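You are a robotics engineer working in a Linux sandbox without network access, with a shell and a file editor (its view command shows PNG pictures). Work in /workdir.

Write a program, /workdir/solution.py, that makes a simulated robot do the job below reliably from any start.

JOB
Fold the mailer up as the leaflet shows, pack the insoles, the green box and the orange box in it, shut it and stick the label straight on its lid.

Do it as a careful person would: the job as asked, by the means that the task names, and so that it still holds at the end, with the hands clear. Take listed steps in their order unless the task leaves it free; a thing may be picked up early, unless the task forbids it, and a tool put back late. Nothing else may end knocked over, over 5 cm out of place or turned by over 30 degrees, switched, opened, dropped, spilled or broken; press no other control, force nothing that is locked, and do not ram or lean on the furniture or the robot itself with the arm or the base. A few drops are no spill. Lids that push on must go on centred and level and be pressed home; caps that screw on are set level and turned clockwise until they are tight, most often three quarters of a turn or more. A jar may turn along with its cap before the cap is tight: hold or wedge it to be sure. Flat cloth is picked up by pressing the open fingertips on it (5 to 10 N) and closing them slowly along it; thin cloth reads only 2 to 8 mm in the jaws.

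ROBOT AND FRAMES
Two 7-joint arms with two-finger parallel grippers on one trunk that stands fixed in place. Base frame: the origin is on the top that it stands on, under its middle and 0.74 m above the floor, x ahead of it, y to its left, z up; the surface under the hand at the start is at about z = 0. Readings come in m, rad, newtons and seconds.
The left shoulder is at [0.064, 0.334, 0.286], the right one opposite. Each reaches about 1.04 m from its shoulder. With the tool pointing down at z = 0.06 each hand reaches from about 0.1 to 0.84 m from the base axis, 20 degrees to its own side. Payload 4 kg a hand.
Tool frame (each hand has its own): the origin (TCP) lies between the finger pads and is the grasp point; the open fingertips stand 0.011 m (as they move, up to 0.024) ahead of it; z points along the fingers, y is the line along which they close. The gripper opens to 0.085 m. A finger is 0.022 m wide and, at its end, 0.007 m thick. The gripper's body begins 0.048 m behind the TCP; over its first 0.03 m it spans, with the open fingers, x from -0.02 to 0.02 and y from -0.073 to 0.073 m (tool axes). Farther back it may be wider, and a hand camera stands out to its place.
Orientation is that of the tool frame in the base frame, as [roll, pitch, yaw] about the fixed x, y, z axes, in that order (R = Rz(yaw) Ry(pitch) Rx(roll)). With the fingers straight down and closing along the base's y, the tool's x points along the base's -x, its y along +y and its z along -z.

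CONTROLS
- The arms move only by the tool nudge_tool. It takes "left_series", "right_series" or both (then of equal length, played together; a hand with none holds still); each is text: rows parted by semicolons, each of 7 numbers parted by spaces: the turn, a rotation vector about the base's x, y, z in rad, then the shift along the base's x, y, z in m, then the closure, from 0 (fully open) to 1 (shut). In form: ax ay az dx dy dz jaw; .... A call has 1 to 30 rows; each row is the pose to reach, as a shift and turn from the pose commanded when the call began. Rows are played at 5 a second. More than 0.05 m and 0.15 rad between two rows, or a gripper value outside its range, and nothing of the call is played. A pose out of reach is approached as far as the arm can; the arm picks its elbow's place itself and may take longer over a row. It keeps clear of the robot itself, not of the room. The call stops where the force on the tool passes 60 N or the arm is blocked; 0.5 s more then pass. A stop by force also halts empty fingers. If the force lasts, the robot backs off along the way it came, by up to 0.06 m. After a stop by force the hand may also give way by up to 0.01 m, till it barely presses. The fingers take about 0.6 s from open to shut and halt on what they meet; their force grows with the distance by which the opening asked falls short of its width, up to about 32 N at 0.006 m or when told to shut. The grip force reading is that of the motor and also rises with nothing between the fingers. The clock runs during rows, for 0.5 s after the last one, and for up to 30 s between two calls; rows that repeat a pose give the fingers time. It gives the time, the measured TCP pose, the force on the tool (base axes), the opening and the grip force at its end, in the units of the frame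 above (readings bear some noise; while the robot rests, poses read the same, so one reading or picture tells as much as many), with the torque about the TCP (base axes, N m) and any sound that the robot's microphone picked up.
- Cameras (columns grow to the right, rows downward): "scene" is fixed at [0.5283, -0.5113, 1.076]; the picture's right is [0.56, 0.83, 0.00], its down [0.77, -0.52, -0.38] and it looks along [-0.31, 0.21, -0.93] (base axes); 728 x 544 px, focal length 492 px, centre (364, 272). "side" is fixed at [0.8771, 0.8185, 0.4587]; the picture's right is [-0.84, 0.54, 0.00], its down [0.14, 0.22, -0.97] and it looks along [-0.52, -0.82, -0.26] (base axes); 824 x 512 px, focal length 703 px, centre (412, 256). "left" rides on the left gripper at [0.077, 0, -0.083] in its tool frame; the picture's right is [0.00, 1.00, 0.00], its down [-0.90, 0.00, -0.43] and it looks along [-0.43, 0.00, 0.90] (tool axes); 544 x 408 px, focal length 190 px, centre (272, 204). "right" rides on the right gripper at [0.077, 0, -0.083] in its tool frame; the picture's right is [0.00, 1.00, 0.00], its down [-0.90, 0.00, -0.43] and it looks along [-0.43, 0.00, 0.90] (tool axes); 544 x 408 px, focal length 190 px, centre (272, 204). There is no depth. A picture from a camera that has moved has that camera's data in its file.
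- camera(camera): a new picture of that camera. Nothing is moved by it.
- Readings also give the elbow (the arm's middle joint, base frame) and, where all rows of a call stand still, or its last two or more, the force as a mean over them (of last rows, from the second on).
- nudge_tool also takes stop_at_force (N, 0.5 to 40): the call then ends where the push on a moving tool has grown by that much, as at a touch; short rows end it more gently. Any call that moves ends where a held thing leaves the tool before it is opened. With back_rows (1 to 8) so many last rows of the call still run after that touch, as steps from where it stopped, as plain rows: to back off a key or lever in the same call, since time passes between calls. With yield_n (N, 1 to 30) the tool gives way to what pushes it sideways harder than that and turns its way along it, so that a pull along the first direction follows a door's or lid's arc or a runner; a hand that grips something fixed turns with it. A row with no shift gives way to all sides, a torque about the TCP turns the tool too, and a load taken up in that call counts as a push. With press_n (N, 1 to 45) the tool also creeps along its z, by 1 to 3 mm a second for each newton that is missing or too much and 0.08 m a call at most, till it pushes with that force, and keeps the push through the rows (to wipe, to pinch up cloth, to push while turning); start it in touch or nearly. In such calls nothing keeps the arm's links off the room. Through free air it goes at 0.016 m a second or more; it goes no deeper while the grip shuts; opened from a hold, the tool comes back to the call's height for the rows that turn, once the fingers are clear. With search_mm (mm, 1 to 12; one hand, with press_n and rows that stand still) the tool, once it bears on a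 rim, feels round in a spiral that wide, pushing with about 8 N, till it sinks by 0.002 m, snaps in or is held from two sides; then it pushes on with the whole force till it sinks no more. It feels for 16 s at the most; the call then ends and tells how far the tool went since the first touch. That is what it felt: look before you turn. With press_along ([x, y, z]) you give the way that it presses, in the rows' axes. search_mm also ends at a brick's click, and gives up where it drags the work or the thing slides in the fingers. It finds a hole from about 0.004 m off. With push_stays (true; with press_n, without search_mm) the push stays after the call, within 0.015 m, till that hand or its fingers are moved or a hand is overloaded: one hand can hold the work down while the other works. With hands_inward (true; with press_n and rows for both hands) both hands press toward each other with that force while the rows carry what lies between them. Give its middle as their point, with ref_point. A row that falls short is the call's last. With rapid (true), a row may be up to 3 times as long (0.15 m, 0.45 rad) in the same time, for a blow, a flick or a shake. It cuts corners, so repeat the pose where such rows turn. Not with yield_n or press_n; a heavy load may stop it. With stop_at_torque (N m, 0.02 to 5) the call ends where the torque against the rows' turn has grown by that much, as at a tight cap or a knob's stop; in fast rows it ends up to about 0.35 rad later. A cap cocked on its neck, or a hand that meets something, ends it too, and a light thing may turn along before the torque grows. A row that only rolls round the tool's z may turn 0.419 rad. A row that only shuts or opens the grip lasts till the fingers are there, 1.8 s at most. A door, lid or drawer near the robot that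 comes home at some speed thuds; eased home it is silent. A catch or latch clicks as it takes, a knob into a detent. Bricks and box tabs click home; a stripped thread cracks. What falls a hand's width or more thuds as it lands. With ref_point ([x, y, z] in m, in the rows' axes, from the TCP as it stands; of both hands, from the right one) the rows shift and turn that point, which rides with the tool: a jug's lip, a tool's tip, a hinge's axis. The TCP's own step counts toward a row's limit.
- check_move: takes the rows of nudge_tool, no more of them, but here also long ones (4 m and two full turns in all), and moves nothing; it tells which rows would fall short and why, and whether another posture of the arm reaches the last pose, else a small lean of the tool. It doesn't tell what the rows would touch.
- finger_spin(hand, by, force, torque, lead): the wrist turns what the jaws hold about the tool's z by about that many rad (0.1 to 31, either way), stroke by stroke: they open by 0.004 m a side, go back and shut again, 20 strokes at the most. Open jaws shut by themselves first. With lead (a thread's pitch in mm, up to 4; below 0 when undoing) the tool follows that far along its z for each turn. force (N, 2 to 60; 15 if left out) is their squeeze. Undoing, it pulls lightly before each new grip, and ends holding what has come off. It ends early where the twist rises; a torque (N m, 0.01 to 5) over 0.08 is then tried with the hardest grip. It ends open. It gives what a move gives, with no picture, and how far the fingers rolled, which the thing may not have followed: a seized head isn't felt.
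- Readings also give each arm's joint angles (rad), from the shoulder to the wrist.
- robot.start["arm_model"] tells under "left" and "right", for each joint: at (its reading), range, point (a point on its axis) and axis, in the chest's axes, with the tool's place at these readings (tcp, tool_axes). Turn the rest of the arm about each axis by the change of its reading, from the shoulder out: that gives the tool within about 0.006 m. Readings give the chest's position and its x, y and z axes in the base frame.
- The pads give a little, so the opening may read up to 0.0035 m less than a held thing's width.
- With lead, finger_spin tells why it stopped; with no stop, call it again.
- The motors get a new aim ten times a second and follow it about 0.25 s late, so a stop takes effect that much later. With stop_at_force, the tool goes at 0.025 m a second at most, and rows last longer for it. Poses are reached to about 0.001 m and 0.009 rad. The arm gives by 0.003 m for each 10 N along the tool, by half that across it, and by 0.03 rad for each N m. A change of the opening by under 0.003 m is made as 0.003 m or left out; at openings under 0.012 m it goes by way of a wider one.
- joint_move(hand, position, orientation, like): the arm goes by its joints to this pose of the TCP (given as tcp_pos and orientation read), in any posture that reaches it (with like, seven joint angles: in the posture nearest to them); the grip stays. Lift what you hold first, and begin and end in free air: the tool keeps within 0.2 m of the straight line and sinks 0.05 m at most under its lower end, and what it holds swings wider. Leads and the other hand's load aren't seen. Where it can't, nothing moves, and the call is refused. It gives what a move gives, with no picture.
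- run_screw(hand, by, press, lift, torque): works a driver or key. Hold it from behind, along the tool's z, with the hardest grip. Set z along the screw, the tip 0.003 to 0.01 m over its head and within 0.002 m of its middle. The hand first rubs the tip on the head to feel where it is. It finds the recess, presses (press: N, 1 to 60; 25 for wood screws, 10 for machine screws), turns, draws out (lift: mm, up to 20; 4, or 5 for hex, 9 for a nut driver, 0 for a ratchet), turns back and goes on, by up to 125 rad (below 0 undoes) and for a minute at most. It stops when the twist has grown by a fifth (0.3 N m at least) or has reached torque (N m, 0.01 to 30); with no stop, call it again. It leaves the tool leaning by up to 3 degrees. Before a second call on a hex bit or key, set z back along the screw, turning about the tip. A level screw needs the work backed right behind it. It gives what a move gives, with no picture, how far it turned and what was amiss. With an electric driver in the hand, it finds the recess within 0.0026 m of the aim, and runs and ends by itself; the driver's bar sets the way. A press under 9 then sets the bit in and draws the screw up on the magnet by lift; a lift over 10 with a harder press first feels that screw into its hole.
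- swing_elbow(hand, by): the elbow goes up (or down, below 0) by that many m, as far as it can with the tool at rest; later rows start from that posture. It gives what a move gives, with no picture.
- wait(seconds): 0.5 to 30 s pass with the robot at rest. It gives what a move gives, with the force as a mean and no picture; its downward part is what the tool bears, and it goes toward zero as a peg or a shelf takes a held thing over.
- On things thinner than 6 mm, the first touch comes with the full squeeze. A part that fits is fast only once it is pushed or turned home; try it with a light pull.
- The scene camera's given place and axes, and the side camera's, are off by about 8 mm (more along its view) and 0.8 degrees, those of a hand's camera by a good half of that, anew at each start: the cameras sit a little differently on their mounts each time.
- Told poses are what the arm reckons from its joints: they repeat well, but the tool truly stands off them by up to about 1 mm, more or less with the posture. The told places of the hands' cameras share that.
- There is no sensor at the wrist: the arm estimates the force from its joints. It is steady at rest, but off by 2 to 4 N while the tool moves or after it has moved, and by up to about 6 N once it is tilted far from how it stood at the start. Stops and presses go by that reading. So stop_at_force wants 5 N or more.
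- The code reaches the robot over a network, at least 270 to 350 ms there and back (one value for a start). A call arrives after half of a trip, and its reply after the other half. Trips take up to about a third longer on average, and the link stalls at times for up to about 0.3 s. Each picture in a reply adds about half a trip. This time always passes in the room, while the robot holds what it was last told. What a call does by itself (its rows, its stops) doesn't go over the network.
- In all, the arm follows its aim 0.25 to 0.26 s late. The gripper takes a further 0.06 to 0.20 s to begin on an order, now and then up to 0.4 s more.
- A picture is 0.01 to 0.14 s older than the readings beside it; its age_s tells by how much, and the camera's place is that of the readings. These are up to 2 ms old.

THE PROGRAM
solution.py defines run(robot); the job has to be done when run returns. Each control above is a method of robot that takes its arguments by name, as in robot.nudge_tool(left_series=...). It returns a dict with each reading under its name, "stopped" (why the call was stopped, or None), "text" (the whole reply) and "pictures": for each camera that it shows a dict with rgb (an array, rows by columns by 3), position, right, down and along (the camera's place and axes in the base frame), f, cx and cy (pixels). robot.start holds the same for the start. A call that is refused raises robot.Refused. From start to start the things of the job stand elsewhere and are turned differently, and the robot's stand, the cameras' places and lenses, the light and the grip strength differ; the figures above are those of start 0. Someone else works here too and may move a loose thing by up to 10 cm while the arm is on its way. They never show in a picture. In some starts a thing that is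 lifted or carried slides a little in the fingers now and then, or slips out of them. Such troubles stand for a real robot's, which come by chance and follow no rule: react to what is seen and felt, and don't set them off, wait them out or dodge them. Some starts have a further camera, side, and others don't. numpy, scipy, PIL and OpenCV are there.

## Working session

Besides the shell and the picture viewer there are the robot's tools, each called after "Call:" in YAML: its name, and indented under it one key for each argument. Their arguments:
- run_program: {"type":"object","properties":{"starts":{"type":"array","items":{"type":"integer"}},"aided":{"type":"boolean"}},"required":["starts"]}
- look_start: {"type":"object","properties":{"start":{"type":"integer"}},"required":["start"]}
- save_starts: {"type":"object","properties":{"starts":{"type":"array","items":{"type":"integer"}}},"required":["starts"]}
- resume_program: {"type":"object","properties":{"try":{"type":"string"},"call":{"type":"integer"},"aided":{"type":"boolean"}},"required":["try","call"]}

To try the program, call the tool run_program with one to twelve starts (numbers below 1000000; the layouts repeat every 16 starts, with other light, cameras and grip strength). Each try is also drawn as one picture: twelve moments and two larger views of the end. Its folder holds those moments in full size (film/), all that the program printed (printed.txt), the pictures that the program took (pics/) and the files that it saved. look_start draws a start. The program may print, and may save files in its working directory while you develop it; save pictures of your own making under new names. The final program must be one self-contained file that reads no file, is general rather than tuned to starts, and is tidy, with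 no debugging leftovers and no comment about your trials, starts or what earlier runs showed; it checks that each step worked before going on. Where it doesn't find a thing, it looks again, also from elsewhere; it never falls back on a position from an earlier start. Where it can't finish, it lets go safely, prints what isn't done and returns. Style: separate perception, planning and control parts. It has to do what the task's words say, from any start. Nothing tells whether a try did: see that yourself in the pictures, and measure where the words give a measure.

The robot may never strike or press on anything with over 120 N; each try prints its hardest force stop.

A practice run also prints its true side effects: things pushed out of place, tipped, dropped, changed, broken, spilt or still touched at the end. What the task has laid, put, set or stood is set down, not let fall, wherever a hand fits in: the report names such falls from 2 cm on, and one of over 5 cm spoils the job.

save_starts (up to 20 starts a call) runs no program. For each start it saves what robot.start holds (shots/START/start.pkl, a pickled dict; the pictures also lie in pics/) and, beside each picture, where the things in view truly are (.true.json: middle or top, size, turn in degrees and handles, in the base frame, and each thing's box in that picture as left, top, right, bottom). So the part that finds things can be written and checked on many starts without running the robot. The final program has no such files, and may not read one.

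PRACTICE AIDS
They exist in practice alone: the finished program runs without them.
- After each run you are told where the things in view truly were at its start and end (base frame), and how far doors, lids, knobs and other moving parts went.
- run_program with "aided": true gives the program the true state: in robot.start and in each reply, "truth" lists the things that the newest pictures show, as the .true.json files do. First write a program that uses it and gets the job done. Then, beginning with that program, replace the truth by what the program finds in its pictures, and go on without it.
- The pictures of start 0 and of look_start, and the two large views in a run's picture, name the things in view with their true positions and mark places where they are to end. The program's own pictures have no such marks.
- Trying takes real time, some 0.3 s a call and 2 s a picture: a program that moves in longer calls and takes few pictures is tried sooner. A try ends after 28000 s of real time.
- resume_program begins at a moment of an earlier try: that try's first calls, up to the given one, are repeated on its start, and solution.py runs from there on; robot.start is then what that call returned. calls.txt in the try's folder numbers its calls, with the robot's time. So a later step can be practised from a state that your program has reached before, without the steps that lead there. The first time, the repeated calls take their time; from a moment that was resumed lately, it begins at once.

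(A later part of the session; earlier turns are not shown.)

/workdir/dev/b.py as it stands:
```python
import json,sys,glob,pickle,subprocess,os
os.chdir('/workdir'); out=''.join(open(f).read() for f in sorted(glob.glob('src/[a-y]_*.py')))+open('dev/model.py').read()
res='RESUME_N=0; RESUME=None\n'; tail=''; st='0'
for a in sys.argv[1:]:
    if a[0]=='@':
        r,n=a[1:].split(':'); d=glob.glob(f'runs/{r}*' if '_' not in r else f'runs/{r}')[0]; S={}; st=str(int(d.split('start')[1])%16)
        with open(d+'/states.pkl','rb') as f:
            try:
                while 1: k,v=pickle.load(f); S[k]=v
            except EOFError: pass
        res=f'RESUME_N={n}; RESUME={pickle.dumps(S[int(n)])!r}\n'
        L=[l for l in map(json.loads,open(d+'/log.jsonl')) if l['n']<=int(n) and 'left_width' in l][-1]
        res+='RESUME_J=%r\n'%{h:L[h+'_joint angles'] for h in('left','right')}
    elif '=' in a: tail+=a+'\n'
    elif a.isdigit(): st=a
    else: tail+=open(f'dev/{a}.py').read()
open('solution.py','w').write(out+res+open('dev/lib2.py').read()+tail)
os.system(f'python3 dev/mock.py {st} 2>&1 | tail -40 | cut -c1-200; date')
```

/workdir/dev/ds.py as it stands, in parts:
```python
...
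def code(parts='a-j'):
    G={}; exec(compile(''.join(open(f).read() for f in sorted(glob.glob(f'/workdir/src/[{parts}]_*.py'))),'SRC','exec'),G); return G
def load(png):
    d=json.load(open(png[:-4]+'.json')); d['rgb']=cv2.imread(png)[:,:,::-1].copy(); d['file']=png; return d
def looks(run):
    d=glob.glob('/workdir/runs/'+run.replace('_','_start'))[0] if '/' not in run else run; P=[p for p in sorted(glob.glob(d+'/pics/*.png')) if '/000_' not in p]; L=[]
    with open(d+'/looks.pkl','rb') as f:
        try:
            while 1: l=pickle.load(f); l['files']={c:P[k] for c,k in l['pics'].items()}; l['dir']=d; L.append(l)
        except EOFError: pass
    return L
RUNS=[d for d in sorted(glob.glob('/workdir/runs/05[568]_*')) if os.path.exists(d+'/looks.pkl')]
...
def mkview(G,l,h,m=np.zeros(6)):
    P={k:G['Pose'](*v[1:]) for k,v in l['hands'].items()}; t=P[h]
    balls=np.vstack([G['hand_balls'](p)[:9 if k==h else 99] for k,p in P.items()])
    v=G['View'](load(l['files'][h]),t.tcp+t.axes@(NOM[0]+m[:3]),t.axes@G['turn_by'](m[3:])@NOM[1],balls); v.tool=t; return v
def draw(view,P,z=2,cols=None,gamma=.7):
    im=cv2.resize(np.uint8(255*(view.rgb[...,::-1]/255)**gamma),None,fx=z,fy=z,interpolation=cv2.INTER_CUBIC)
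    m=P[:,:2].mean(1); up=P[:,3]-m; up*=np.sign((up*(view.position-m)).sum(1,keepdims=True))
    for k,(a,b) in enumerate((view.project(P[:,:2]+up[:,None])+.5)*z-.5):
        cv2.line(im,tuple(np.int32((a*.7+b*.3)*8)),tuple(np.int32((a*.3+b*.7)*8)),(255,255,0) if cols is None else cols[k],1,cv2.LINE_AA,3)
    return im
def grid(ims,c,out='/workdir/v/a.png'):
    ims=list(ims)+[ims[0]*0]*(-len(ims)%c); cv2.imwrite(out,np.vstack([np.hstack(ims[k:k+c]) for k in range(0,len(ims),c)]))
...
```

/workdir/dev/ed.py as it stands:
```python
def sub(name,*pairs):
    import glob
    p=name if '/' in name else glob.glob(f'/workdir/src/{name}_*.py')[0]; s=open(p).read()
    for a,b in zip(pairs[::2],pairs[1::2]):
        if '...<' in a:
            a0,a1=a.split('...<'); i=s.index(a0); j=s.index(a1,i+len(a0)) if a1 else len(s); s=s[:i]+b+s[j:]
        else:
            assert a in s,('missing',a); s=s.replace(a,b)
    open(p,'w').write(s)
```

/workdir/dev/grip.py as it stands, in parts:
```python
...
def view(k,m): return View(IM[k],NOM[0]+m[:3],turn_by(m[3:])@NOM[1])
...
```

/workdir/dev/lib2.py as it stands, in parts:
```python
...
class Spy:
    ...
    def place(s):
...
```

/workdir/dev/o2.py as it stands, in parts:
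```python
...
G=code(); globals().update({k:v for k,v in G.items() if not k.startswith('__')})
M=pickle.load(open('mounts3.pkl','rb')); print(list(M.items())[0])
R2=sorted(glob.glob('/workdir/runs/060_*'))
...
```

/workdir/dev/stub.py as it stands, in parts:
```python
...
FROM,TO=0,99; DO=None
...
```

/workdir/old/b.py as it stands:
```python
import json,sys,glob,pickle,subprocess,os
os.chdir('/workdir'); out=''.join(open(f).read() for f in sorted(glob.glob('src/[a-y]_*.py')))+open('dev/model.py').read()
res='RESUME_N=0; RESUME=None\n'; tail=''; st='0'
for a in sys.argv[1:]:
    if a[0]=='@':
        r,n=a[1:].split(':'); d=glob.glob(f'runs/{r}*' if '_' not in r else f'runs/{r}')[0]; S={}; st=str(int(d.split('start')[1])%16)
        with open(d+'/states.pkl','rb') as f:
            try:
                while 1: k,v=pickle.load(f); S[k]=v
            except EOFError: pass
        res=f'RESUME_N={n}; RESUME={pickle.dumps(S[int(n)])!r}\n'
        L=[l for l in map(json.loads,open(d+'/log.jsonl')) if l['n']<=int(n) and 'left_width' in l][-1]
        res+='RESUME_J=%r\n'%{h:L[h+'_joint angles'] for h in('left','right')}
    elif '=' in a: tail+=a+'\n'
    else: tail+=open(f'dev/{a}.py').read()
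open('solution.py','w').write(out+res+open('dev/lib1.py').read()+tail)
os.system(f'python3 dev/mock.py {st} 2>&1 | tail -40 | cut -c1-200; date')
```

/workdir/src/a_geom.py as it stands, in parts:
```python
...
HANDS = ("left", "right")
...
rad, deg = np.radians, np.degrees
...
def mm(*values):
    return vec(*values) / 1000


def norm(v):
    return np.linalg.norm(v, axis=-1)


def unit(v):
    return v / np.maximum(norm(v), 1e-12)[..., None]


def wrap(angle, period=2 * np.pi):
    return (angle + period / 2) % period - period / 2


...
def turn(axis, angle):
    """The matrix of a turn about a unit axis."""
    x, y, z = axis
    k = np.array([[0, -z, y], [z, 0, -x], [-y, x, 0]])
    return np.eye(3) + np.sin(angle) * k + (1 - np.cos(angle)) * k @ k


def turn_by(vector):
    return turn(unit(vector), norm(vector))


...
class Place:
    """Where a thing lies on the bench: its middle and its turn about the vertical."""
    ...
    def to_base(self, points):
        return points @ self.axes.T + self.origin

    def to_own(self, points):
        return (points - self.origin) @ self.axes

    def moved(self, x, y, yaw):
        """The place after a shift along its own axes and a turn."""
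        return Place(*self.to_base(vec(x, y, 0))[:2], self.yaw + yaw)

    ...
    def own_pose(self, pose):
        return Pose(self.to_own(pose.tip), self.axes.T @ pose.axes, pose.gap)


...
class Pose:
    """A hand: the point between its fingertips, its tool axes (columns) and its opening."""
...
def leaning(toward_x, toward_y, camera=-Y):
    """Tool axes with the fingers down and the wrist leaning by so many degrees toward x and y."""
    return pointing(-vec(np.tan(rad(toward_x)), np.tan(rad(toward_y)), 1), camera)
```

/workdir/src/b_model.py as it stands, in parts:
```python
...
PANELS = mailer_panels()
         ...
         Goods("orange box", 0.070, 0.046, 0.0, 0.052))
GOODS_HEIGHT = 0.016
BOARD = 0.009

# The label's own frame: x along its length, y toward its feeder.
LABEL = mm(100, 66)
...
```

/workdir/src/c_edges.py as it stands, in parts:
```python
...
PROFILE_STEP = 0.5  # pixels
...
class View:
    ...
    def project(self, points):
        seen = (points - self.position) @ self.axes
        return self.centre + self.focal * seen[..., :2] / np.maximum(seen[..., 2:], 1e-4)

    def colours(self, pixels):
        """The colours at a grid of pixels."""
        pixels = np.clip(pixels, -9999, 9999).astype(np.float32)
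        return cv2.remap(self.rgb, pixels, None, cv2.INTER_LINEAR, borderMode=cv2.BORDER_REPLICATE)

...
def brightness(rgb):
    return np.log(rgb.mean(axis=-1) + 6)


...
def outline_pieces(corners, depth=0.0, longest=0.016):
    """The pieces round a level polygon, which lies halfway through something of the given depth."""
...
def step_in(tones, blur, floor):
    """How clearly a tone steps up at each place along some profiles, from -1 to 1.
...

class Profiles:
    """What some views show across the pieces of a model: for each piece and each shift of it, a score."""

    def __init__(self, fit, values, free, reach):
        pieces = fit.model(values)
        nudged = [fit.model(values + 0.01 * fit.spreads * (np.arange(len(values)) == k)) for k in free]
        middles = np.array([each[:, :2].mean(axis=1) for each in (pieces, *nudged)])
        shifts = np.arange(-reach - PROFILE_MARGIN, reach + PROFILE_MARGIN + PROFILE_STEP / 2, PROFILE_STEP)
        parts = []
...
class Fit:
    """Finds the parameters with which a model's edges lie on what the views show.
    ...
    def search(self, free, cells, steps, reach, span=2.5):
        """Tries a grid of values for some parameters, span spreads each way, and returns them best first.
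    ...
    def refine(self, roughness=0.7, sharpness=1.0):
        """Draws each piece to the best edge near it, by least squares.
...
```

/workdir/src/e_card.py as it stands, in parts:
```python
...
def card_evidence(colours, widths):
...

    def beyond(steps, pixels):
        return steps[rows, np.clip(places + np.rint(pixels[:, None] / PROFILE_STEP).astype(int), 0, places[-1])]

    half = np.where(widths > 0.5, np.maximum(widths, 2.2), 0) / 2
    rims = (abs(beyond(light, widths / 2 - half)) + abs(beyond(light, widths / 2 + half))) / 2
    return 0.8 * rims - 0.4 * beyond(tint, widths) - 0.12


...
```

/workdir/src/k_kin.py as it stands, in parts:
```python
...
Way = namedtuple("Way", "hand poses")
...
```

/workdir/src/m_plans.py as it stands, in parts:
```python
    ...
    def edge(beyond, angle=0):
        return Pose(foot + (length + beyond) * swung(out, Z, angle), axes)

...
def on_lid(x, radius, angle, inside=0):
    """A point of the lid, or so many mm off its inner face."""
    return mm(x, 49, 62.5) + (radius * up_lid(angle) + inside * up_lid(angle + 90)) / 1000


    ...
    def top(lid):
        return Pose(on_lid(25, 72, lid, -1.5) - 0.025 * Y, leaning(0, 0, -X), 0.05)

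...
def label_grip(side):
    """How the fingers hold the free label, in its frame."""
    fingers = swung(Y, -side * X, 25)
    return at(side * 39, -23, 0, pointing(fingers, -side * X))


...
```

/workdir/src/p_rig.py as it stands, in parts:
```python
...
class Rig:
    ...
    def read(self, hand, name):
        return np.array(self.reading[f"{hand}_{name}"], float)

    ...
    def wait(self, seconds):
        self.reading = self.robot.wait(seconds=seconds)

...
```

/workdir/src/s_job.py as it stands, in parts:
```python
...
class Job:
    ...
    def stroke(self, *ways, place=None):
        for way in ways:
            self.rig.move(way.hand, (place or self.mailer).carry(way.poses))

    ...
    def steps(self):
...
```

```bash
cd /workdir/dev && sed -i 's/M\[r,h\]=np.r_\[p-NOM\[0\],turn_between(NOM\[1\],a)\]; print(round(s,2),end=. .)/M[r,h]=(np.r_[p-NOM[0],turn_between(NOM[1],a)],None)/; s/M\[r,h\])$/M[r,h][0])/; s/; print(list(M.items())\[0\])//' o2.py && python3 o2.py
```

```text
('band', False) 8 -0.73 -0.72 -0.61 -0.23 -0.16 |  0.22  0.28  0.49  0.53  0.53 |  4.39  4.44  4.60  4.93  5.08 | -0.02 -0.02  0.09  0.44  0.59
('band', True) 47 -0.87 -0.86 -0.60 -0.43 -0.21 |  0.25  0.40  0.49  0.56  0.61 |  3.73  4.05  4.45  4.65  4.93 | -0.47 -0.33 -0.07  0.22  0.58
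('board', False) 8 -0.06 -0.03  0.11  0.14  0.14 | -0.21 -0.21 -0.15 -0.07 -0.05 |  4.19  4.22  4.41  4.61  4.63 | -0.30 -0.27 -0.14  0.02  0.02
('board', True) 57 -0.33 -0.07  0.13  0.20  0.24 | -0.40 -0.36 -0.23 -0.09 -0.04 |  3.70  3.86  4.26  4.62  4.78 | -0.69 -0.58 -0.24  0.12  0.31
('card', True) 62  0.07  0.13  0.17  0.22  0.23 | -0.33 -0.30 -0.24 -0.20 -0.18 |  4.36  4.61  4.83  5.05  5.19 |  0.03  0.08  0.34  0.61  0.70
('cream', False) 8  0.00  0.01  0.08  0.10  0.11 | -0.21 -0.21 -0.17 -0.14 -0.14 |  4.70  4.77  4.98  5.16  5.16 |  0.22  0.28  0.51  0.61  0.62
('cream', True) 52 -0.02  0.03  0.08  0.12  0.14 | -0.27 -0.24 -0.18 -0.14 -0.11 |  4.37  4.56  4.92  5.11  5.26 |  0.09  0.15  0.42  0.70  0.79
('feeder', False) 7 -0.07 -0.07 -0.05  0.00  0.01 |  0.06  0.06  0.09  0.10  0.11 |  4.38  4.41  4.57  4.71  4.73 | -0.25 -0.22  0.06  0.19  0.23
('feeder', True) 23 -0.09 -0.08 -0.04  0.01  0.01 |  0.01  0.03  0.08  0.12  0.13 |  4.26  4.35  4.51  4.79  4.94 | -0.42 -0.37 -0.04  0.25  0.36
('green', False) 8 -0.47 -0.47 -0.40 -0.27 -0.24 | -0.34 -0.33 -0.26 -0.19 -0.18 |  4.42  4.42  4.52  4.83  4.89 | -0.16 -0.15 -0.02  0.25  0.33
('green', True) 50 -0.57 -0.55 -0.45 -0.36 -0.35 | -0.59 -0.43 -0.34 -0.26 -0.26 |  3.97  4.06  4.39  4.69  4.81 | -0.45 -0.38 -0.08  0.23  0.37
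('label', False) 7 -0.02 -0.02 -0.00  0.01  0.01 | -0.00 -0.00  0.01  0.03  0.03 |  5.31  5.32  5.41  5.54  5.55 |  0.62  0.64  0.90  1.00  1.01
('label', True) 26 -0.02 -0.02  0.01  0.04  0.05 | -0.02 -0.02  0.01  0.04  0.05 |  5.15  5.19  5.39  5.52  5.55 |  0.59  0.61  0.84  1.05  1.12
('orange', False) 8  0.31  0.32  0.43  0.47  0.48 | -0.64 -0.61 -0.43 -0.28 -0.28 |  4.56  4.58  4.76  4.95  4.97 |  0.07  0.10  0.27  0.39  0.40
('orange', True) 48  0.15  0.30  0.43  0.50  0.54 | -0.77 -0.74 -0.60 -0.31 -0.11 |  4.10  4.37  4.62  5.07  5.19 | -0.21 -0.10  0.13  0.70  0.86
```

```bash
cd /workdir && ls src
cat > src/f_map.py <<'E'


# ======================================================================================================
# Perception: searching the bench for a thing
# ======================================================================================================
# A pattern is a list of patches. A patch is an outline in mm, and a shade that is higher inside than
# around it. A shade is a function of the colours' logarithms, counted from the picture's middling brightness.

CELL = 0.004
BAND = 4  # cells on each side of an outline that are compared
BENCH = (Place(0.16, 0, 0), (0.38, 0.92))  # the middle and half the size of what the arms can work on


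def between(values, low, high):
    return np.clip((values - low) / (high - low), 0, 1)


def rectangle(length, width, x=0, y=0):
    return [(x + a * length / 2, y + b * width / 2) for a, b in ((-1, -1), (1, -1), (1, 1), (-1, 1))]


def green(r, g, b):
    return between(g - np.maximum(r, b), 0, 0.2)


def orange(r, g, b):
    return between(1.25 * r - g - np.maximum(b - g + 0.1, 0), 0.28, 0.42)


def blue(r, g, b):
    return between(b - r, 0.15, 0.5)


def cream(r, g, b):
    return between(g, -0.4, 0.5) * between(abs(r - g - 0.08), 0.2, 0.08) * between(g - b, 0, 0.1)


def white(r, g, b):
    return between(b, 0.2, 0.7)


def grey(r, g, b):
    return between(b - r, -0.2, 0.05) * (1 - white(r, g, b))


def kraft(r, g, b):
    """The card differs from the bench only by a slight tint, so only the tint's local change is taken."""
    brown = between(abs(r - g - 0.16), 0.16, 0.1) * between(g - b, 0.08, 0.14)
    tint = (r - 1.4 * g + 0.4 * b) * brown
    near, wide = (ndimage.gaussian_filter(tint, blur) / (ndimage.gaussian_filter(brown, blur) + 1e-6) for blur in (1, 6))
    return brown * np.clip((near - wide) / 0.02, -0.5, 0.5)


class Map:
    """What some views show of a level plane, as if seen from above."""

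    def __init__(self, views, height, middle, half):
        x, y = (centre + np.arange(-reach, reach, CELL) for centre, reach in zip(middle.origin, half))
        self.points = np.stack(np.broadcast_arrays(x[:, None], y, height), axis=-1)
        self.shown = [view.shows(self.points) for view in views]
        self.tones = [np.moveaxis(view.tones(view.colours(view.project(self.points))), -1, 0) for view in views]

    def shaded(self, shade):
        total = sum(shade(*tones) * shown for tones, shown in zip(self.tones, self.shown))
        return np.float32(total / np.maximum(sum(self.shown), 1))

    @staticmethod
    def stencil(outlines, yaw):
        """Weights that take the mean just outside of some turned outlines from the mean just inside."""
        outlines = [np.array(outline) @ turn(Z, yaw)[:2, :2].T / (1000 * CELL) for outline in outlines]
        half = int(abs(np.vstack(outlines)).max()) + BAND + 2
        mask = np.zeros((2 * half + 1,) * 2, np.uint8)
        for outline in outlines:
            cv2.fillPoly(mask, [np.int32(16 * (outline[:, ::-1] + half))], 1, shift=4)
        brush = cv2.getStructuringElement(cv2.MORPH_ELLIPSE, (2 * BAND + 1,) * 2)
        inside, outside = mask - cv2.erode(mask, brush), cv2.dilate(mask, brush) - mask
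        return np.float32(inside / inside.sum() - outside / outside.sum())

    def matches(self, pattern, turns, count):
        """The places that match a pattern best, each with a score of up to 1."""
        shades = [self.shaded(shade) for shade, _ in pattern]
        yaws = np.arange(turns) * 2 * np.pi / turns
        scores = np.array([np.mean([cv2.filter2D(shaded, -1, self.stencil(outlines, yaw), borderType=cv2.BORDER_CONSTANT)
                                    for shaded, (_, outlines) in zip(shades, pattern)], axis=0) for yaw in yaws])
        for _ in range(count):
            k, row, column = np.unravel_index(scores.argmax(), scores.shape)
            yield Place(*self.points[row, column, :2], yaws[k]), scores[k, row, column]
            scores[abs(wrap(yaws - yaws[k])) < 0.25, max(row - 4, 0):row + 5, max(column - 4, 0):column + 5] = 0
E
PYTHONPATH=dev python3 - <<'E'
from ed import sub
sub('c','''        self.balls = np.reshape(balls, (-1, 4))
''','''        self.balls = np.reshape(balls, (-1, 4))
        self.middling = np.median(brightness(self.rgb[::4, ::4]))
''','''    def shows(self''','''    def tones(self, colours):
        """The logarithms of some colours, counted from the picture's middling brightness."""
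        return np.log(colours + 4) - self.middling

    def shows(self''')
E
cd dev && cat > o3.py <<'E'
from ds import *
import time,sys
from multiprocessing import Pool
G=code(); globals().update({k:v for k,v in G.items() if not k.startswith('__')})
M=pickle.load(open('mounts3.pkl','rb')); R2=sorted(glob.glob('/workdir/runs/060_*'))
HEEL=[(-30,22),(-52,23),(-65,16),(-70,5),(-65,-6),(-52,-13),(-30,-14.5)]
TOE=[(10,22),(35,25.5),(55,20),(66,11),(70,0),(65,-12),(50,-22),(30,-26),(10,-24)]
PAT={'mailer':(.003,[(kraft,[p.outline for p in PANELS.values()])],90),'green box':(.017,[(green,[rectangle(75,54)])],36),'orange box':(.017,[(orange,[rectangle(70,46)])],36),
'insoles':(.022,[(blue,[rectangle(40,46,-10,-1)]),(cream,[HEEL,TOE])],36),'label':(.0755,[(white,[rectangle(100,66)]),(grey,[rectangle(118,72,0,72)])],36)}
def one(r):
    cv2.setNumThreads(1); l=looks(r)[0]; V=[mkview(G,l,h,M[r,h][0]) for h in HANDS]; out=r[-11:]; t0=time.time()
    for n,(z,pat,turns) in PAT.items():
        t=l['truth'][n]; T=Place(*t['centre'][:2],rad(t['yaw'])); res=list(Map(V,z,*BENCH).matches(pat,turns,12)); per=np.pi if 'box' in n else 2*np.pi
        e=[(norm(p.origin-T.origin)*1000,deg(abs(wrap(p.yaw-T.yaw,per))),s) for p,s in res]
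        out+=' | %s %.0f/%.0f %.2f next %.2f'%(n[:3],*e[0],max([s for d,a,s in e if d>40 or n=='mailer' and a>12],default=0))
    return out+' t%.1f'%(time.time()-t0)
with Pool(2) as p: print(*p.map(one,RUNS+R2),sep='\n')
E
OMP_NUM_THREADS=1 python3 o3.py
```

```text
a_geom.py
b_model.py
c_edges.py
d_mount.py
e_card.py
k_kin.py
m_plans.py
p_rig.py
s_job.py
055_start17 | mai 1/2 0.41 next 0.26 | gre 3/7 0.68 next 0.00 | ora 1/7 0.75 next 0.00 | ins 2/3 0.59 next 0.00 | lab 4/2 0.46 next 0.30 t1.7
055_start19 | mai 4/1 0.33 next 0.20 | gre 4/1 0.78 next 0.00 | ora 2/1 0.86 next 0.00 | ins 6/1 0.67 next 0.36 | lab 3/1 0.69 next 0.31 t2.0
055_start22 | mai 2/0 0.40 next 0.23 | gre 3/0 0.72 next 0.00 | ora 2/0 0.84 next 0.00 | ins 3/0 0.74 next 0.00 | lab 5/3 0.70 next 0.33 t1.6
055_start23 | mai 3/0 0.37 next 0.20 | gre 5/84 0.63 next 0.00 | ora 4/6 0.77 next 0.00 | ins 7/4 0.57 next 0.33 | lab 4/1 0.62 next 0.29 t1.6
055_start25 | mai 4/1 0.41 next 0.25 | gre 1/2 0.77 next 0.00 | ora 2/2 0.83 next 0.00 | ins 3/2 0.61 next 0.00 | lab 3/6 0.68 next 0.34 t1.7
055_start31 | mai 4/1 0.35 next 0.21 | gre 1/3 0.66 next 0.00 | ora 1/3 0.72 next 0.00 | ins 2/3 0.58 next 0.37 | lab 6/5 0.34 next 0.29 t1.7
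056_start33 | mai 3/2 0.40 next 0.27 | gre 4/7 0.69 next 0.00 | ora 1/3 0.73 next 0.00 | ins 2/3 0.65 next 0.00 | lab 3/2 0.45 next 0.29 t1.6
056_start36 | mai 2/1 0.42 next 0.30 | gre 2/2 0.79 next 0.00 | ora 4/8 0.80 next 0.00 | ins 4/2 0.67 next 0.00 | lab 3/2 0.73 next 0.34 t1.6
056_start37 | mai 2/1 0.46 next 0.25 | gre 2/6 0.73 next 0.00 | ora 4/4 0.81 next 0.00 | ins 1/4 0.68 next 0.00 | lab 6/2 0.69 next 0.30 t1.6
056_start38 | mai 2/0 0.40 next 0.21 | gre 3/0 0.77 next 0.00 | ora 2/0 0.74 next 0.00 | ins 3/0 0.71 next 0.00 | lab 2/3 0.71 next 0.36 t1.6
056_start39 | mai 1/0 0.42 next 0.23 | gre 12/6 0.67 next 0.00 | ora 4/6 0.73 next 0.00 | ins 9/4 0.56 next 0.00 | lab 4/1 0.64 next 0.28 t1.6
056_start43 | mai 2/1 0.28 next 0.23 | gre 4/8 0.72 next 0.00 | ora 5/2 0.73 next 0.00 | ins 3/2 0.68 next 0.36 | lab 3/3 0.68 next 0.31 t1.6
056_start47 | mai 1/1 0.33 next 0.20 | gre 12/87 0.62 next 0.00 | ora 1/3 0.76 next 0.00 | ins 4/3 0.57 next 0.37 | lab 1/5 0.55 next 0.30 t1.6
058_start48 | mai 1/0 0.44 next 0.30 | gre 1/7 0.73 next 0.00 | ora 7/13 0.68 next 0.00 | ins 0/3 0.69 next 0.35 | lab 4/3 0.67 next 0.31 t1.6
058_start49 | mai 1/2 0.33 next 0.20 | gre 4/7 0.64 next 0.00 | ora 1/7 0.61 next 0.00 | ins 2/3 0.62 next 0.00 | lab 3/178 0.49 next 0.31 t1.6
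058_start50 | mai 3/2 0.40 next 0.23 | gre 2/0 0.77 next 0.00 | ora 1/0 0.75 next 0.00 | ins 4/0 0.71 next 0.36 | lab 2/4 0.60 next 0.27 t1.6
058_start52 | mai 2/1 0.42 next 0.26 | gre 2/2 0.81 next 0.00 | ora 4/8 0.82 next 0.00 | ins 4/2 0.67 next 0.38 | lab 3/2 0.71 next 0.32 t1.6
058_start53 | mai 2/1 0.39 next 0.18 | gre 2/4 0.75 next 0.00 | ora 7/4 0.78 next 0.00 | ins 1/4 0.61 next 0.00 | lab 2/2 0.60 next 0.00 t1.6
058_start54 | mai 2/0 0.37 next 0.22 | gre 3/0 0.74 next 0.00 | ora 2/0 0.82 next 0.00 | ins 3/0 0.72 next 0.00 | lab 2/3 0.72 next 0.35 t1.8
058_start55 | mai 1/0 0.36 next 0.21 | gre 3/6 0.64 next 0.00 | ora 4/6 0.75 next 0.00 | ins 3/4 0.57 next 0.34 | lab 1/1 0.78 next 0.33 t1.6
058_start59 | mai 2/1 0.29 next 0.23 | gre 4/8 0.73 next 0.00 | ora 3/2 0.80 next 0.00 | ins 6/2 0.67 next 0.38 | lab 3/3 0.70 next 0.00 t1.6
060_start65 | mai 3/2 0.43 next 0.29 | gre 1/7 0.69 next 0.00 | ora 1/7 0.63 next 0.00 | ins 2/3 0.71 next 0.00 | lab 1/2 0.70 next 0.00 t1.6
060_start66 | mai 3/2 0.41 next 0.25 | gre 5/0 0.75 next 0.00 | ora 5/0 0.73 next 0.00 | ins 4/0 0.73 next 0.36 | lab 4/4 0.74 next 0.33 t2.0
060_start68 | mai 2/1 0.42 next 0.23 | gre 2/2 0.75 next 0.00 | ora 4/8 0.79 next 0.00 | ins 4/2 0.67 next 0.00 | lab 3/2 0.75 next 0.33 t2.1
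060_start69 | mai 2/1 0.39 next 0.20 | gre 2/6 0.79 next 0.00 | ora 4/4 0.83 next 0.00 | ins 1/4 0.71 next 0.00 | lab 2/2 0.79 next 0.36 t1.6
060_start72 | mai 3/1 0.39 next 0.19 | gre 1/8 0.74 next 0.00 | ora 1/12 0.67 next 0.64 | ins 2/2 0.73 next 0.37 | lab 2/5 0.69 next 0.34 t1.6
060_start74 | mai 1/1 0.39 next 0.23 | gre 4/3 0.66 next 0.00 | ora 2/3 0.76 next 0.00 | ins 2/7 0.55 next 0.31 | lab 1/1 0.61 next 0.00 t1.6
060_start76 | mai 1/1 0.41 next 0.26 | gre 2/3 0.88 next 0.00 | ora 1/3 0.80 next 0.00 | ins 1/3 0.73 next 0.00 | lab 3/5 0.68 next 0.31 t1.6
060_start77 | mai 2/1 0.41 next 0.23 | gre 1/2 0.80 next 0.00 | ora 4/2 0.78 next 0.00 | ins 2/2 0.71 next 0.00 | lab 3/5 0.68 next 0.33 t1.7
060_start78 | mai 2/1 0.46 next 0.23 | gre 2/4 0.72 next 0.00 | ora 1/4 0.88 next 0.00 | ins 4/6 0.57 next 0.32 | lab 1/5 0.70 next 0.34 t1.7
060_start79 | mai 1/1 0.37 next 0.20 | gre 4/3 0.66 next 0.00 | ora 6/3 0.75 next 0.00 | ins 7/3 0.61 next 0.37 | lab 1/5 0.66 next 0.30 t1.6
```

```bash
cd /workdir && PYTHONPATH=dev python3 - <<'E'
from ed import sub
sub('f','''        self.shown = [view.shows(self.points) for view in views]
''','''        self.weights = [view.shows(self.points) * unit(view.position - self.points)[..., 2] ** 4 for view in views]
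''','''        total = sum(shade(*tones) * shown for tones, shown in zip(self.tones, self.shown))
        return np.float32(total / np.maximum(sum(self.shown), 1))''','''        """A shade's values all over the map; the steeper a view, the more it counts."""
        total = sum(shade(*tones) * weights for tones, weights in zip(self.tones, self.weights))
        return np.float32(total / (sum(self.weights) + 1e-6))''',
'''    return between(1.25 * r - g - np.maximum(b - g + 0.1, 0), 0.28, 0.42)''','''    return between(1.25 * r - g, 0.28, 0.42) * between(g - b - 0.5 * (r - g), -0.08, 0)''')
sub('b','''GOODS_HEIGHT = 0.016
''','''GOODS_HEIGHT = 0.016
INSOLE_ENDS = ([(-30, 22), (-52, 23), (-65, 16), (-70, 5), (-65, -6), (-52, -13), (-30, -14.5)],
               [(10, 22), (35, 25.5), (55, 20), (66, 11), (70, 0), (65, -12), (50, -22), (30, -26), (10, -24)])
''')
E
cat > src/g_things.py <<'E'


# ======================================================================================================
# Perception: the goods and the label
# ======================================================================================================


class Thing:
    """How a flat thing looks: its patches, and the mix of red, green and blue that drops at its edge.
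    depth is the height of its sides, where they have the colour of its top."""

    def __init__(self, pattern, mix, depth=0.0):
        self.pattern, self.mix, self.depth = pattern, np.float32(mix), depth
        self.flat = np.concatenate([outline_pieces(np.array([mm(x, y, 0) - depth / 2 * Z for x, y in outline]), depth, 0.012)
                                    for _, outlines in pattern for outline in outlines])

    def evidence(self, colours, widths):
        return -beyond(step_in(np.log(colours + 4) @ self.mix, 1.2, 0.15), widths) - 0.1

    def fit(self, views, place, top, spreads=(0.005, 0.005, 0.08)):
        """Fits the thing, lying with its top at a height, near a place."""
        fit = Fit(views, lambda values: Place(*values).to_base(self.flat) + top * Z, self.evidence,
                  [*place.origin[:2], place.yaw], spreads)
        fit.search([0, 1, 2], 2, 9, 30)
        fit.refine()
        return fit

    def find(self, views, top, area, beside=()):
        """The best fit within an area; beside are patches of something that the thing lies on."""
        matches = Map(views, top - self.depth / 2, *area).matches([*self.pattern, *beside], 24, 6)
        matches = [(place, score) for place, score in matches if score > 0.42]
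        return max((self.fit(views, place, top) for place, score in matches if score > 0.85 * matches[0][1]),
                   key=lambda fit: fit.score, default=None)


THINGS = {
    "insoles": Thing([(blue, [rectangle(40, 46, -10, -1)]), (cream, INSOLE_ENDS)], (0, 0, 1)),
    "green box": Thing([(green, [rectangle(75, 54)])], (-1, 1, 0), GOODS_HEIGHT),
    "orange box": Thing([(orange, [rectangle(70, 46)])], (1.3, -0.5, -0.5), GOODS_HEIGHT),
    "label": Thing([(white, [rectangle(*1000 * LABEL)])], (0, 0.3, 0.7)),
}
FEEDER = [(grey, [rectangle(118, 72, 0, 72)])]
E
PYTHONPATH=dev python3 - <<'E'
from ed import sub
sub('e','''    rows, places = np.arange(len(colours))...<    half =''','')
sub('c','''class Profiles:''','''def beyond(steps, pixels):
    """Some profiles' values so many pixels farther out."""
    places = np.arange(steps.shape[1]) + np.rint(pixels[:, None] / PROFILE_STEP).astype(int)
    return np.take_along_axis(steps, np.clip(places, 0, steps.shape[1] - 1), axis=1)


class Profiles:''')
E
cd dev && cat > o4.py <<'E'
from ds import *
import time,sys
from multiprocessing import Pool
G=code(); globals().update({k:v for k,v in G.items() if not k.startswith('__')})
M=pickle.load(open('mounts3.pkl','rb')); R2=sorted(glob.glob('/workdir/runs/060_*'))
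def one(r):
    cv2.setNumThreads(1); out=[]; cnt={}
    for l in looks(r):
        k=l['kind']; cnt[k]=cnt.get(k,0)+1
        if k=='mailer' or cnt[k]>(1 if k=='survey' else 2): continue
        V=[mkview(G,l,h,M[r,h][0]) for h in HANDS if h in l['files']]
        for n in THINGS if k=='survey' else [k]:
            if n=='label' and k=='survey' and r not in R2: continue
            t=l['truth'][n]; T=Place(*t['centre'][:2],rad(t['yaw'])); t0=time.time(); top=.0755 if n=='label' else .025
            f=THINGS[n].find(V,top,BENCH if k=='survey' else (T.moved(.05,.03,0),(.2,.2)),FEEDER if n=='label' else ()) if cnt[k]==1 else THINGS[n].fit(V,T.moved(.004,-.003,.04),top)
            e=[*T.to_own(np.r_[f.values[:2],0])[:2]*1000,deg(wrap(f.values[2]-T.yaw,np.pi if 'box' in n else 2*np.pi)),f.support,time.time()-t0] if f else [np.nan]*5
            out.append(((n,k if k=='survey' else cnt[k]),r[-11:],e))
    return out
with Pool(2) as p: O=sum(p.map(one,RUNS+R2),[])
np.set_printoptions(precision=2,suppress=True)
for k in dict.fromkeys(o[0] for o in O):
    E=np.array([o[2] for o in O if o[0]==k]); print(k,len(E),'mean',np.nanmean(E,0),'sd',np.nanstd(E[:,:3],0),'minsup %.2f'%np.nanmin(E[:,3]),[(o[1],np.round(o[2][:4],1)) for o in O if o[0]==k and not np.abs(o[2][:3]).max()<4.5])
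E
OMP_NUM_THREADS=1 python3 o4.py
```

```text
('insoles', 'survey') 31 mean [-0.46 -0.12 -0.11  0.49  0.33] sd [1.78 1.33 0.93] minsup 0.40 []
('green box', 'survey') 31 mean [-0.43  0.76 -0.59  0.65  0.32] sd [1.6  1.58 1.36] minsup 0.57 []
('orange box', 'survey') 31 mean [-0.22  0.79 -0.54  0.68  0.28] sd [2.   1.76 1.25] minsup 0.60 []
('insoles', 1) 8 mean [-0.03  0.29  0.28  0.52  0.08] sd [0.57 0.4  0.37] minsup 0.47 []
('insoles', 2) 8 mean [0.09 0.4  0.39 0.51 0.03] sd [0.61 0.35 0.41] minsup 0.47 []
('green box', 1) 8 mean [0.24 0.1  0.03 0.65 0.08] sd [1.22 0.37 0.33] minsup 0.60 []
('green box', 2) 8 mean [-0.01 -0.08  0.07  0.61  0.02] sd [0.61 0.26 0.25] minsup 0.53 []
('orange box', 1) 8 mean [ 0.59 -0.05 -0.05  0.7   0.07] sd [1.01 0.36 0.4 ] minsup 0.65 []
('orange box', 2) 8 mean [ 0.26 -0.18  0.04  0.69  0.02] sd [0.82 0.48 0.31] minsup 0.63 []
('label', 1) 7 mean [-0.34 -0.08 -0.    0.7   0.07] sd [0.28 0.41 0.28] minsup 0.63 []
('label', 2) 7 mean [-0.11 -1.18 -0.    0.6   0.02] sd [0.62 0.58 0.3 ] minsup 0.58 []
('label', 'survey') 10 mean [-0.12 -0.24  0.28  0.64  0.3 ] sd [0.77 0.83 0.6 ] minsup 0.57 []
```

```bash
cd /workdir && cat >> src/f_map.py <<'E'


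def find_bench(views, blank):
    """From where to where the bench goes along x: its edges are steps of colour all along y."""
    plane = Map(views, 0, blank, (0.3, 0.25))
    light, tint = plane.shaded(lambda r, g, b: g), plane.shaded(lambda r, g, b: 5 * (r - 1.4 * g + 0.4 * b))
    steps = np.percentile(np.hypot(*(ndimage.uniform_filter1d(ndimage.convolve1d(shaded, [1, 0, 0, 0, -1], axis=0), 9)
                                     for shaded in (light, tint))), 20, axis=1)
    x = plane.points[:, 0, 0]
    edges = x[(steps > 0.15) & (steps == ndimage.maximum_filter1d(steps, 5))]
    return edges[edges < blank.origin[0]].max(initial=x[0]), edges[edges > blank.origin[0]].min(initial=x[-1]), steps, x
E
cd dev && cat > o5.py <<'E'
from ds import *
G=code(); globals().update({k:v for k,v in G.items() if not k.startswith('__')})
M=pickle.load(open('mounts3.pkl','rb')); R2=sorted(glob.glob('/workdir/runs/060_*'))
for r in RUNS[::2]+R2:
    l=looks(r)[0]; V=[mkview(G,l,h,M[r,h][0]) for h in HANDS]; a,b,s,x=find_bench(V,Place(*l['place'][1:]))
    print(int(r[-2:])%16,'%.3f %.3f peak %.2f inner %.2f'%(a,b,s[abs(x-b)<.005].max(),s[(x>max(a,0)+.016)&(x<b-.016)].max()))
E
python3 o5.py
```

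```text
1 -0.143 0.309 peak 0.53 inner 0.05
6 -0.084 0.356 peak 0.89 inner 0.06
9 -0.092 0.360 peak 0.87 inner 0.04
1 -0.143 0.309 peak 0.79 inner 0.05
5 -0.113 0.355 peak 0.49 inner 0.05
7 -0.103 0.357 peak 0.55 inner 0.06
15 -0.148 0.308 peak 0.74 inner 0.07
1 -0.143 0.309 peak 0.99 inner 0.07
4 -0.078 0.354 peak 0.64 inner 0.07
6 -0.084 0.356 peak 0.64 inner 0.06
11 -0.079 0.357 peak 0.44 inner 0.05
1 -0.143 0.309 peak 0.79 inner 0.07
2 -0.105 0.355 peak 0.67 inner 0.09
4 -0.078 0.354 peak 0.55 inner 0.07
5 -0.113 0.355 peak 0.55 inner 0.06
8 -0.197 0.399 peak 0.10 inner 0.08
10 -0.089 0.359 peak 0.73 inner 0.06
12 -0.077 0.355 peak 0.66 inner 0.08
13 -0.086 0.358 peak 0.81 inner 0.07
14 -0.078 0.354 peak 0.62 inner 0.04
15 -0.148 0.308 peak 0.59 inner 0.06
```

```bash
cd /workdir && PYTHONPATH=dev python3 - <<'E'
from ed import sub
sub('f','def find_bench(...<','''def find_bench_front(views, blank):
    """The x at which the bench ends ahead of the blank: the first step of colour that runs all along y."""
    plane = Map(views, 0, blank, (0.3, 0.25))
    shades = plane.shaded(lambda r, g, b: g), plane.shaded(lambda r, g, b: 5 * r - 7 * g + 2 * b)
    steps = np.hypot(*(ndimage.uniform_filter1d(shaded[4:] - shaded[:-4], 9) for shaded in shades))
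    steps, x = np.percentile(steps, 20, axis=1), plane.points[2:-2, 0, 0]
    return x[(x > blank.origin[0]) & (steps > 0.2) & (steps == ndimage.maximum_filter1d(steps, 5))].min(initial=x[-1])
''')
E
python3 dev/lg.py 058_53 shut,stick_label,hold B L K F W+ W- l r | tail -32; python3 - <<'E'
import json,glob
for d in sorted(glob.glob('/workdir/runs/058_*')):
    print(d[-2:],[(l['n'],l['tag'].split(':')[-1],[x for x in l['text'].split('\n') if 'heard' in x][0][-12:]) for l in map(json.loads,open(d+'/log.jsonl')) if 'heard' in l.get('text','')])
E
```

```text
## 058_start53
9 hold l=-1,3,21
10 hold l=-2,5,36
17 hold F=86 l=0,2,-1
32 hold F=83 r=2,3,26
33 hold r=3,4,32
37 lift.hold K=23 r=-3,0,-1
41 hold r=3,3,28
42 hold r=4,3,34
47 hold B=87 r=-1,-0,-0
56 hold r=4,0,24
57 hold r=3,1,32
61 lift.hold r=-1,-1,-0
103 hold F=90 l=2,2,10
104 hold l=5,3,25
108 lift.hold l=1,3,-4
226 holder_comes B=89 L=-13 K=80 W+=91 W-=91
230 hold r=-1,1,12
231 hold r=-6,2,32
234 catch L=30
235 guide L=65 K=106 l=-0,4,2
236 press_home L=90 K=90
237 leave L=74 K=102 l=-0,1,-2
238 shut r=-2,0,0
247 peel.grip l=-0,1,5
248 peel.peel l=1,1,-2
255 lay L=88 K=92
258 pin L=92 K=88 r=0,2,7
260 dab r=-1,0,0
48 [(88, 'roll.rock_in', 'heard: click'), (133, 'roll.rock_in', 'heard: click')]
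49 [(99, 'roll.rock_in', 'heard: click')]
50 []
52 [(89, 'roll.rock_in', 'heard: click'), (134, 'roll.rock_in', 'heard: click')]
53 [(89, 'roll.rock_in', 'heard: click'), (135, 'roll.rock_in', 'heard: click')]
54 [(98, 'roll.rock_in', 'heard: click'), (144, 'roll.rock_in', 'heard: click')]
55 []
59 [(98, 'roll.rock_in', 'heard: click'), (143, 'roll.rock_in', 'heard: click')]
```

```bash
cd /workdir && cat > dev/x5.py <<'E'
def x5(j):
    r=j.rig; s=r.robot
    def top(lid): return Pose(on_lid(25, 72, lid, -1.5) - 0.025 * Y, leaning(0, 0, -X), 0.05)
    L=lambda:'L%.1f K%.1f B%.1f F%.1f f%.1f'%(*[s.truth['mailer '+n]['now'] for n in('lid','tuck flap','back wall','front wall')],r.read('left','force')[2])
    for deep,hold in((92,0),(94,0),(96,0),(96,5)):
        j.stroke(Way('left',[0.04,*map(top,(76,84,90,deep))]))
        if hold: r.wait(hold)
        print(deep,hold,L(),end=' -> ')
        j.stroke(Way('left',[0.04,top(85),top(68)])); print(L(),end=' -> '); r.wait(8); print(L())
    r.wait(30); print(L())
DO="x5(j)"; TO=-1
E
python3 dev/b.py stub x5 @058_start53:235
```

```text
CLOSE  0.011 0.073
CLOSE  0.011 0.073
CLOSE  0.011 0.073
CLOSE  0.011 0.073
CLOSE  0.011 0.073
CLOSE  0.011 0.073
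CLOSE  0.011 0.073
CLOSE  0.011 0.073
mock ok, t 83
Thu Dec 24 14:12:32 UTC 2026
```

Call:
resume_program:
  try: "058_start53"
  call: 235
  aided: true

```text
start 53: the program ran to its end; ended at 628 s after 14 calls; force stops 0; side effects: order box left side is still touched; order box left roll is still touched; picture: runs/061_start53/film.png
truly, at the start (base frame, m): mailer middle [0.187, -0.134, 0.002], turned 55.0 degrees; insoles middle [0.249, -0.485, 0.017], turned -14.0 degrees; mailer inside top [0.183, -0.131, 0.003], turned 55.0 degrees; green box middle [0.23, -0.563, 0.017], turned -14.0 degrees; orange box middle [0.21, -0.645, 0.017], turned -14.0 degrees; label middle [0.2, 0.146, 0.075], turned 88.0 degrees; goods board middle [0.231, -0.558, 0.005], turned -14.0 degrees; mailer right front ear middle [0.315, -0.088, 0.002], turned to -0.0 degrees (shut 90.0, open 0.0); mailer right wall top middle [0.278, -0.005, 0.002], turned to -0.0 degrees (shut 90.0, open 0.0); mailer right inner wall middle [0.297, 0.022, 0.002], turned to -0.0 degrees (shut 90.0, open 0.0); mailer right outer wall middle [0.259, -0.033, 0.002], turned to -0.0 degrees (shut 90.0, open 0.0); mailer front wall middle [0.251, -0.179, 0.002], turned to 0.0 degrees (shut 90.0, open 0.0); mailer right back ear middle [0.188, 0.002, 0.002], turned to 0.0 degrees (shut 90.0, open 0.0); mailer back wall middle [0.122, -0.087, 0.002], turned to -0.0 degrees (shut 90.0, open 0.0); label feeder middle [0.15, 0.147, 0.038], turned 88.0 degrees; mailer left front ear middle [0.186, -0.269, 0.002], turned to -0.0 degrees (shut 90.0, open 0.0)
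truly, at the end (base frame, m): mailer middle [0.251, -0.147, 0.002], turned 107.0 degrees; insoles middle [0.25, -0.147, 0.011], turned 111.0 degrees; mailer inside top [0.247, -0.148, 0.003], turned 107.0 degrees; green box middle [0.252, -0.148, 0.027], turned 105.0 degrees; orange box middle [0.252, -0.148, 0.043], turned 107.0 degrees; label middle [0.2, 0.146, 0.075], turned 88.0 degrees; mailer left wall top middle [0.277, -0.232, 0.063], turned to 87.4 degrees (shut 90.0, open 0.0); mailer left lid wing middle [0.274, -0.225, 0.039], turned to 90.7 degrees (shut 90.0, open 0.0); mailer left outer wall middle [0.278, -0.236, 0.032], turned to 90.4 degrees (shut 90.0, open 0.0); mailer left front ear middle [0.304, -0.224, 0.031], turned to 90.8 degrees (shut 90.0, open 0.0); mailer left inner wall middle [0.276, -0.229, 0.033], turned to 91.9 degrees (shut 90.0, open 0.0); mailer lid middle [0.251, -0.147, 0.062], turned to 90.0 degrees (shut 90.0, open 0.0); mailer left back ear middle [0.251, -0.24, 0.03], turned to 90.4 degrees (shut 90.0, open 0.0); mailer tuck flap middle [0.295, -0.133, 0.034], turned to 89.6 degrees (shut 90.0, open 0.0); mailer front wall middle [0.298, -0.132, 0.032], turned to 89.2 degrees (shut 90.0, open 0.0); mailer right wall top middle [0.225, -0.06, 0.063], turned to 85.3 degrees (shut 90.0, open 0.0)
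truly, parts that move: mailer right front ear turns from 90 (shut) to 0 (open) degrees: -0 at the start, -27.6 to 166.1 on the way, 89.4 at the end; mailer right wall top turns from 90 (shut) to 0 (open) degrees: -0 at the start, -0 to 98.7 on the way, 85.3 at the end; mailer right inner wall turns from 90 (shut) to 0 (open) degrees: -0 at the start, -0 to 118.3 on the way, 93.5 at the end; mailer right outer wall turns from 90 (shut) to 0 (open) degrees: -0 at the start, -0 to 90.6 on the way, 89.5 at the end; mailer front wall turns from 90 (shut) to 0 (open) degrees: 0 at the start, 0 to 146.3 on the way, 89.2 at the end; mailer right back ear turns from 90 (shut) to 0 (open) degrees: 0 at the start, -13.5 to 154.7 on the way, 89.4 at the end; mailer back wall turns from 90 (shut) to 0 (open) degrees: -0 at the start, -0 to 149.3 on the way, 89.4 at the end; mailer left front ear turns from 90 (shut) to 0 (open) degrees: -0 at the start, -27.6 to 163.2 on the way, 90.8 at the end
92 0 L89.5 K90.1 B89.4 F89.1 f1.8 -> L80.2 K98.1 B89.4 F89.1 f-2.0 -> L79.9 K98.3 B89.4 F89.1 f-1.9
94 0 L91.5 K88.1 B89.4 F89.2 f1.9 -> L91.5 K88.1 B89.4 F89.2 f-1.7 -> L91.2 K88.4 B89.4 F89.2 f-1.7
96 0 L91.5 K88.1 B89.4 F89.1 f6.8 -> L91.3 K88.3 B89.4 F89.2 f-2.5 -> L90.9 K88.7 B89.4 F89.2 f-2.4
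96 5 L91.5 K88.1 B89.4 F89.2 f6.9 -> L91.3 K88.3 B89.4 F89.2 f-1.9 -> L91.0 K88.6 B89.4 F89.2 f-1.9
L90.0 K89.6 B89.4 F89.2 f-1.8
[249] t628 M(251,-147,107) F89 B89 L90 K90 Ef+89 Eb+89 O+90 T+85 I+94 W+91 Ef-91 Eb-90 O-90 T-87 I-92 W-91
```

```bash
cd /workdir && PYTHONPATH=dev python3 - <<'E'
from ed import sub
sub('m','*map(top, (76, 84, 90, 92))]','*map(top, (76, 84, 90, 96, 96))]')
E
cd dev && cat > o6.py <<'E'
from ds import *
G=code('a-m'); globals().update({k:v for k,v in G.items() if not k.startswith('__')})
M=pickle.load(open('mounts3.pkl','rb')); np.set_printoptions(precision=1,suppress=True,linewidth=200); ims=[]
th=THINGS['label']
for r in RUNS:
    L=[l for l in looks(r) if l['kind']=='label']
    if len(L)<7: continue
    l=L[4]; V=[mkview(G,l,'right',M[r,'right'][0])]; m=Place(*l['place'][1:]); t=l['truth']['label']; e=looks(r)[-1]; te=e['truth']['label']; me=Place(*e['place'][1:])
    hand=m.own_pose(Pose(*l['hands']['left'][1:])); grip=label_grip(1); A=hand.axes@grip.axes.T
    def model(v): return m.to_base((Place(*v[:3]).to_base(th.flat)-grip.tip)@turn_by(np.r_[v[3:5],0]).T@A.T+hand.tip)
    f=Fit(V,model,th.evidence,[0,0,0,0,0],[.004,.004,.06,.1,.1]); f.search([3,4],3,13,40); f.refine(); f.refine()
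    print(r[-2:],'rigid',(hand.tip-A@grip.tip)*1e3,'true',m.to_own(np.array(t['centre']))*1e3,'%.1f'%(t['yaw']-deg(m.yaw)),t['tilt'],'end',me.to_own(np.array(te['centre']))*1e3,'%.1f'%(te['yaw']-deg(me.yaw)),'fit',f.values*[1e3,1e3,57.3,57.3,57.3],round(f.support,2),f.doubts*[1e3,1e3,57.3,57.3,57.3])
    ims.append(draw(V[0],model(f.values),1))
grid(ims[1:],3)
E
python3 o6.py
```

```text
25 rigid [ -0.5   3.5 107.1] true [ -0.7   1.2 102. ] 4.0 34 end [ 0.  0. 62.] -0.0 fit [-0.8  4.3  1.4 -4.2 -7.8] 0.65 [0.7 0.8 1.  0.4 0.6]
47 rigid [ -0.9   3.9 107.6] true [  0.   0. 102.] 4.0 33 end [ 0.4  2.  63. ] 1.0 fit [-0.3  3.8  2.2 -3.3 -7.6] 0.63 [0.8 0.7 0.9 0.4 0.6]
48 rigid [ -2.1   4.1 107.1] true [  0.   0. 102.] 4.0 34 end [ 1.5  1.7 63. ] -1.0 fit [ 1.1  2.4  1.5 -4.3 -7.1] 0.65 [0.7 0.6 0.9 0.4 0.6]
52 rigid [ -1.1   4.6 107.7] true [  0.3   1.  102. ] 4.0 34 end [ 4.5 -2.3 62. ] -3.0 fit [ 1.2  3.2  1.1 -3.8 -7.6] 0.64 [0.6 0.6 0.8 0.4 0.6]
53 rigid [ -0.9   4.2 107.3] true [  0.3   1.  102. ] 4.0 34 end [-0.4  2.2 62. ] 2.0 fit [-0.3  3.3  2.3 -3.9 -7.7] 0.63 [0.7 0.7 0.9 0.4 0.6]
54 rigid [ -2.5   5.3 107. ] true [ -1.    0.3 100. ] 3.0 34 end [ 1.  -0.3 62. ] -2.0 fit [-0.3  0.6  0.6 -4.2 -7. ] 0.63 [0.7 0.6 0.8 0.4 0.6]
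59 rigid [  0.2   3.8 108.3] true [ -1.    0.3 102. ] 5.0 34 end [-1.9  0.6 63. ] -0.0 fit [  1.7   5.1  -1.   -7.8 -10. ] 0.56 [0.7 0.8 0.9 0.5 0.6]
```

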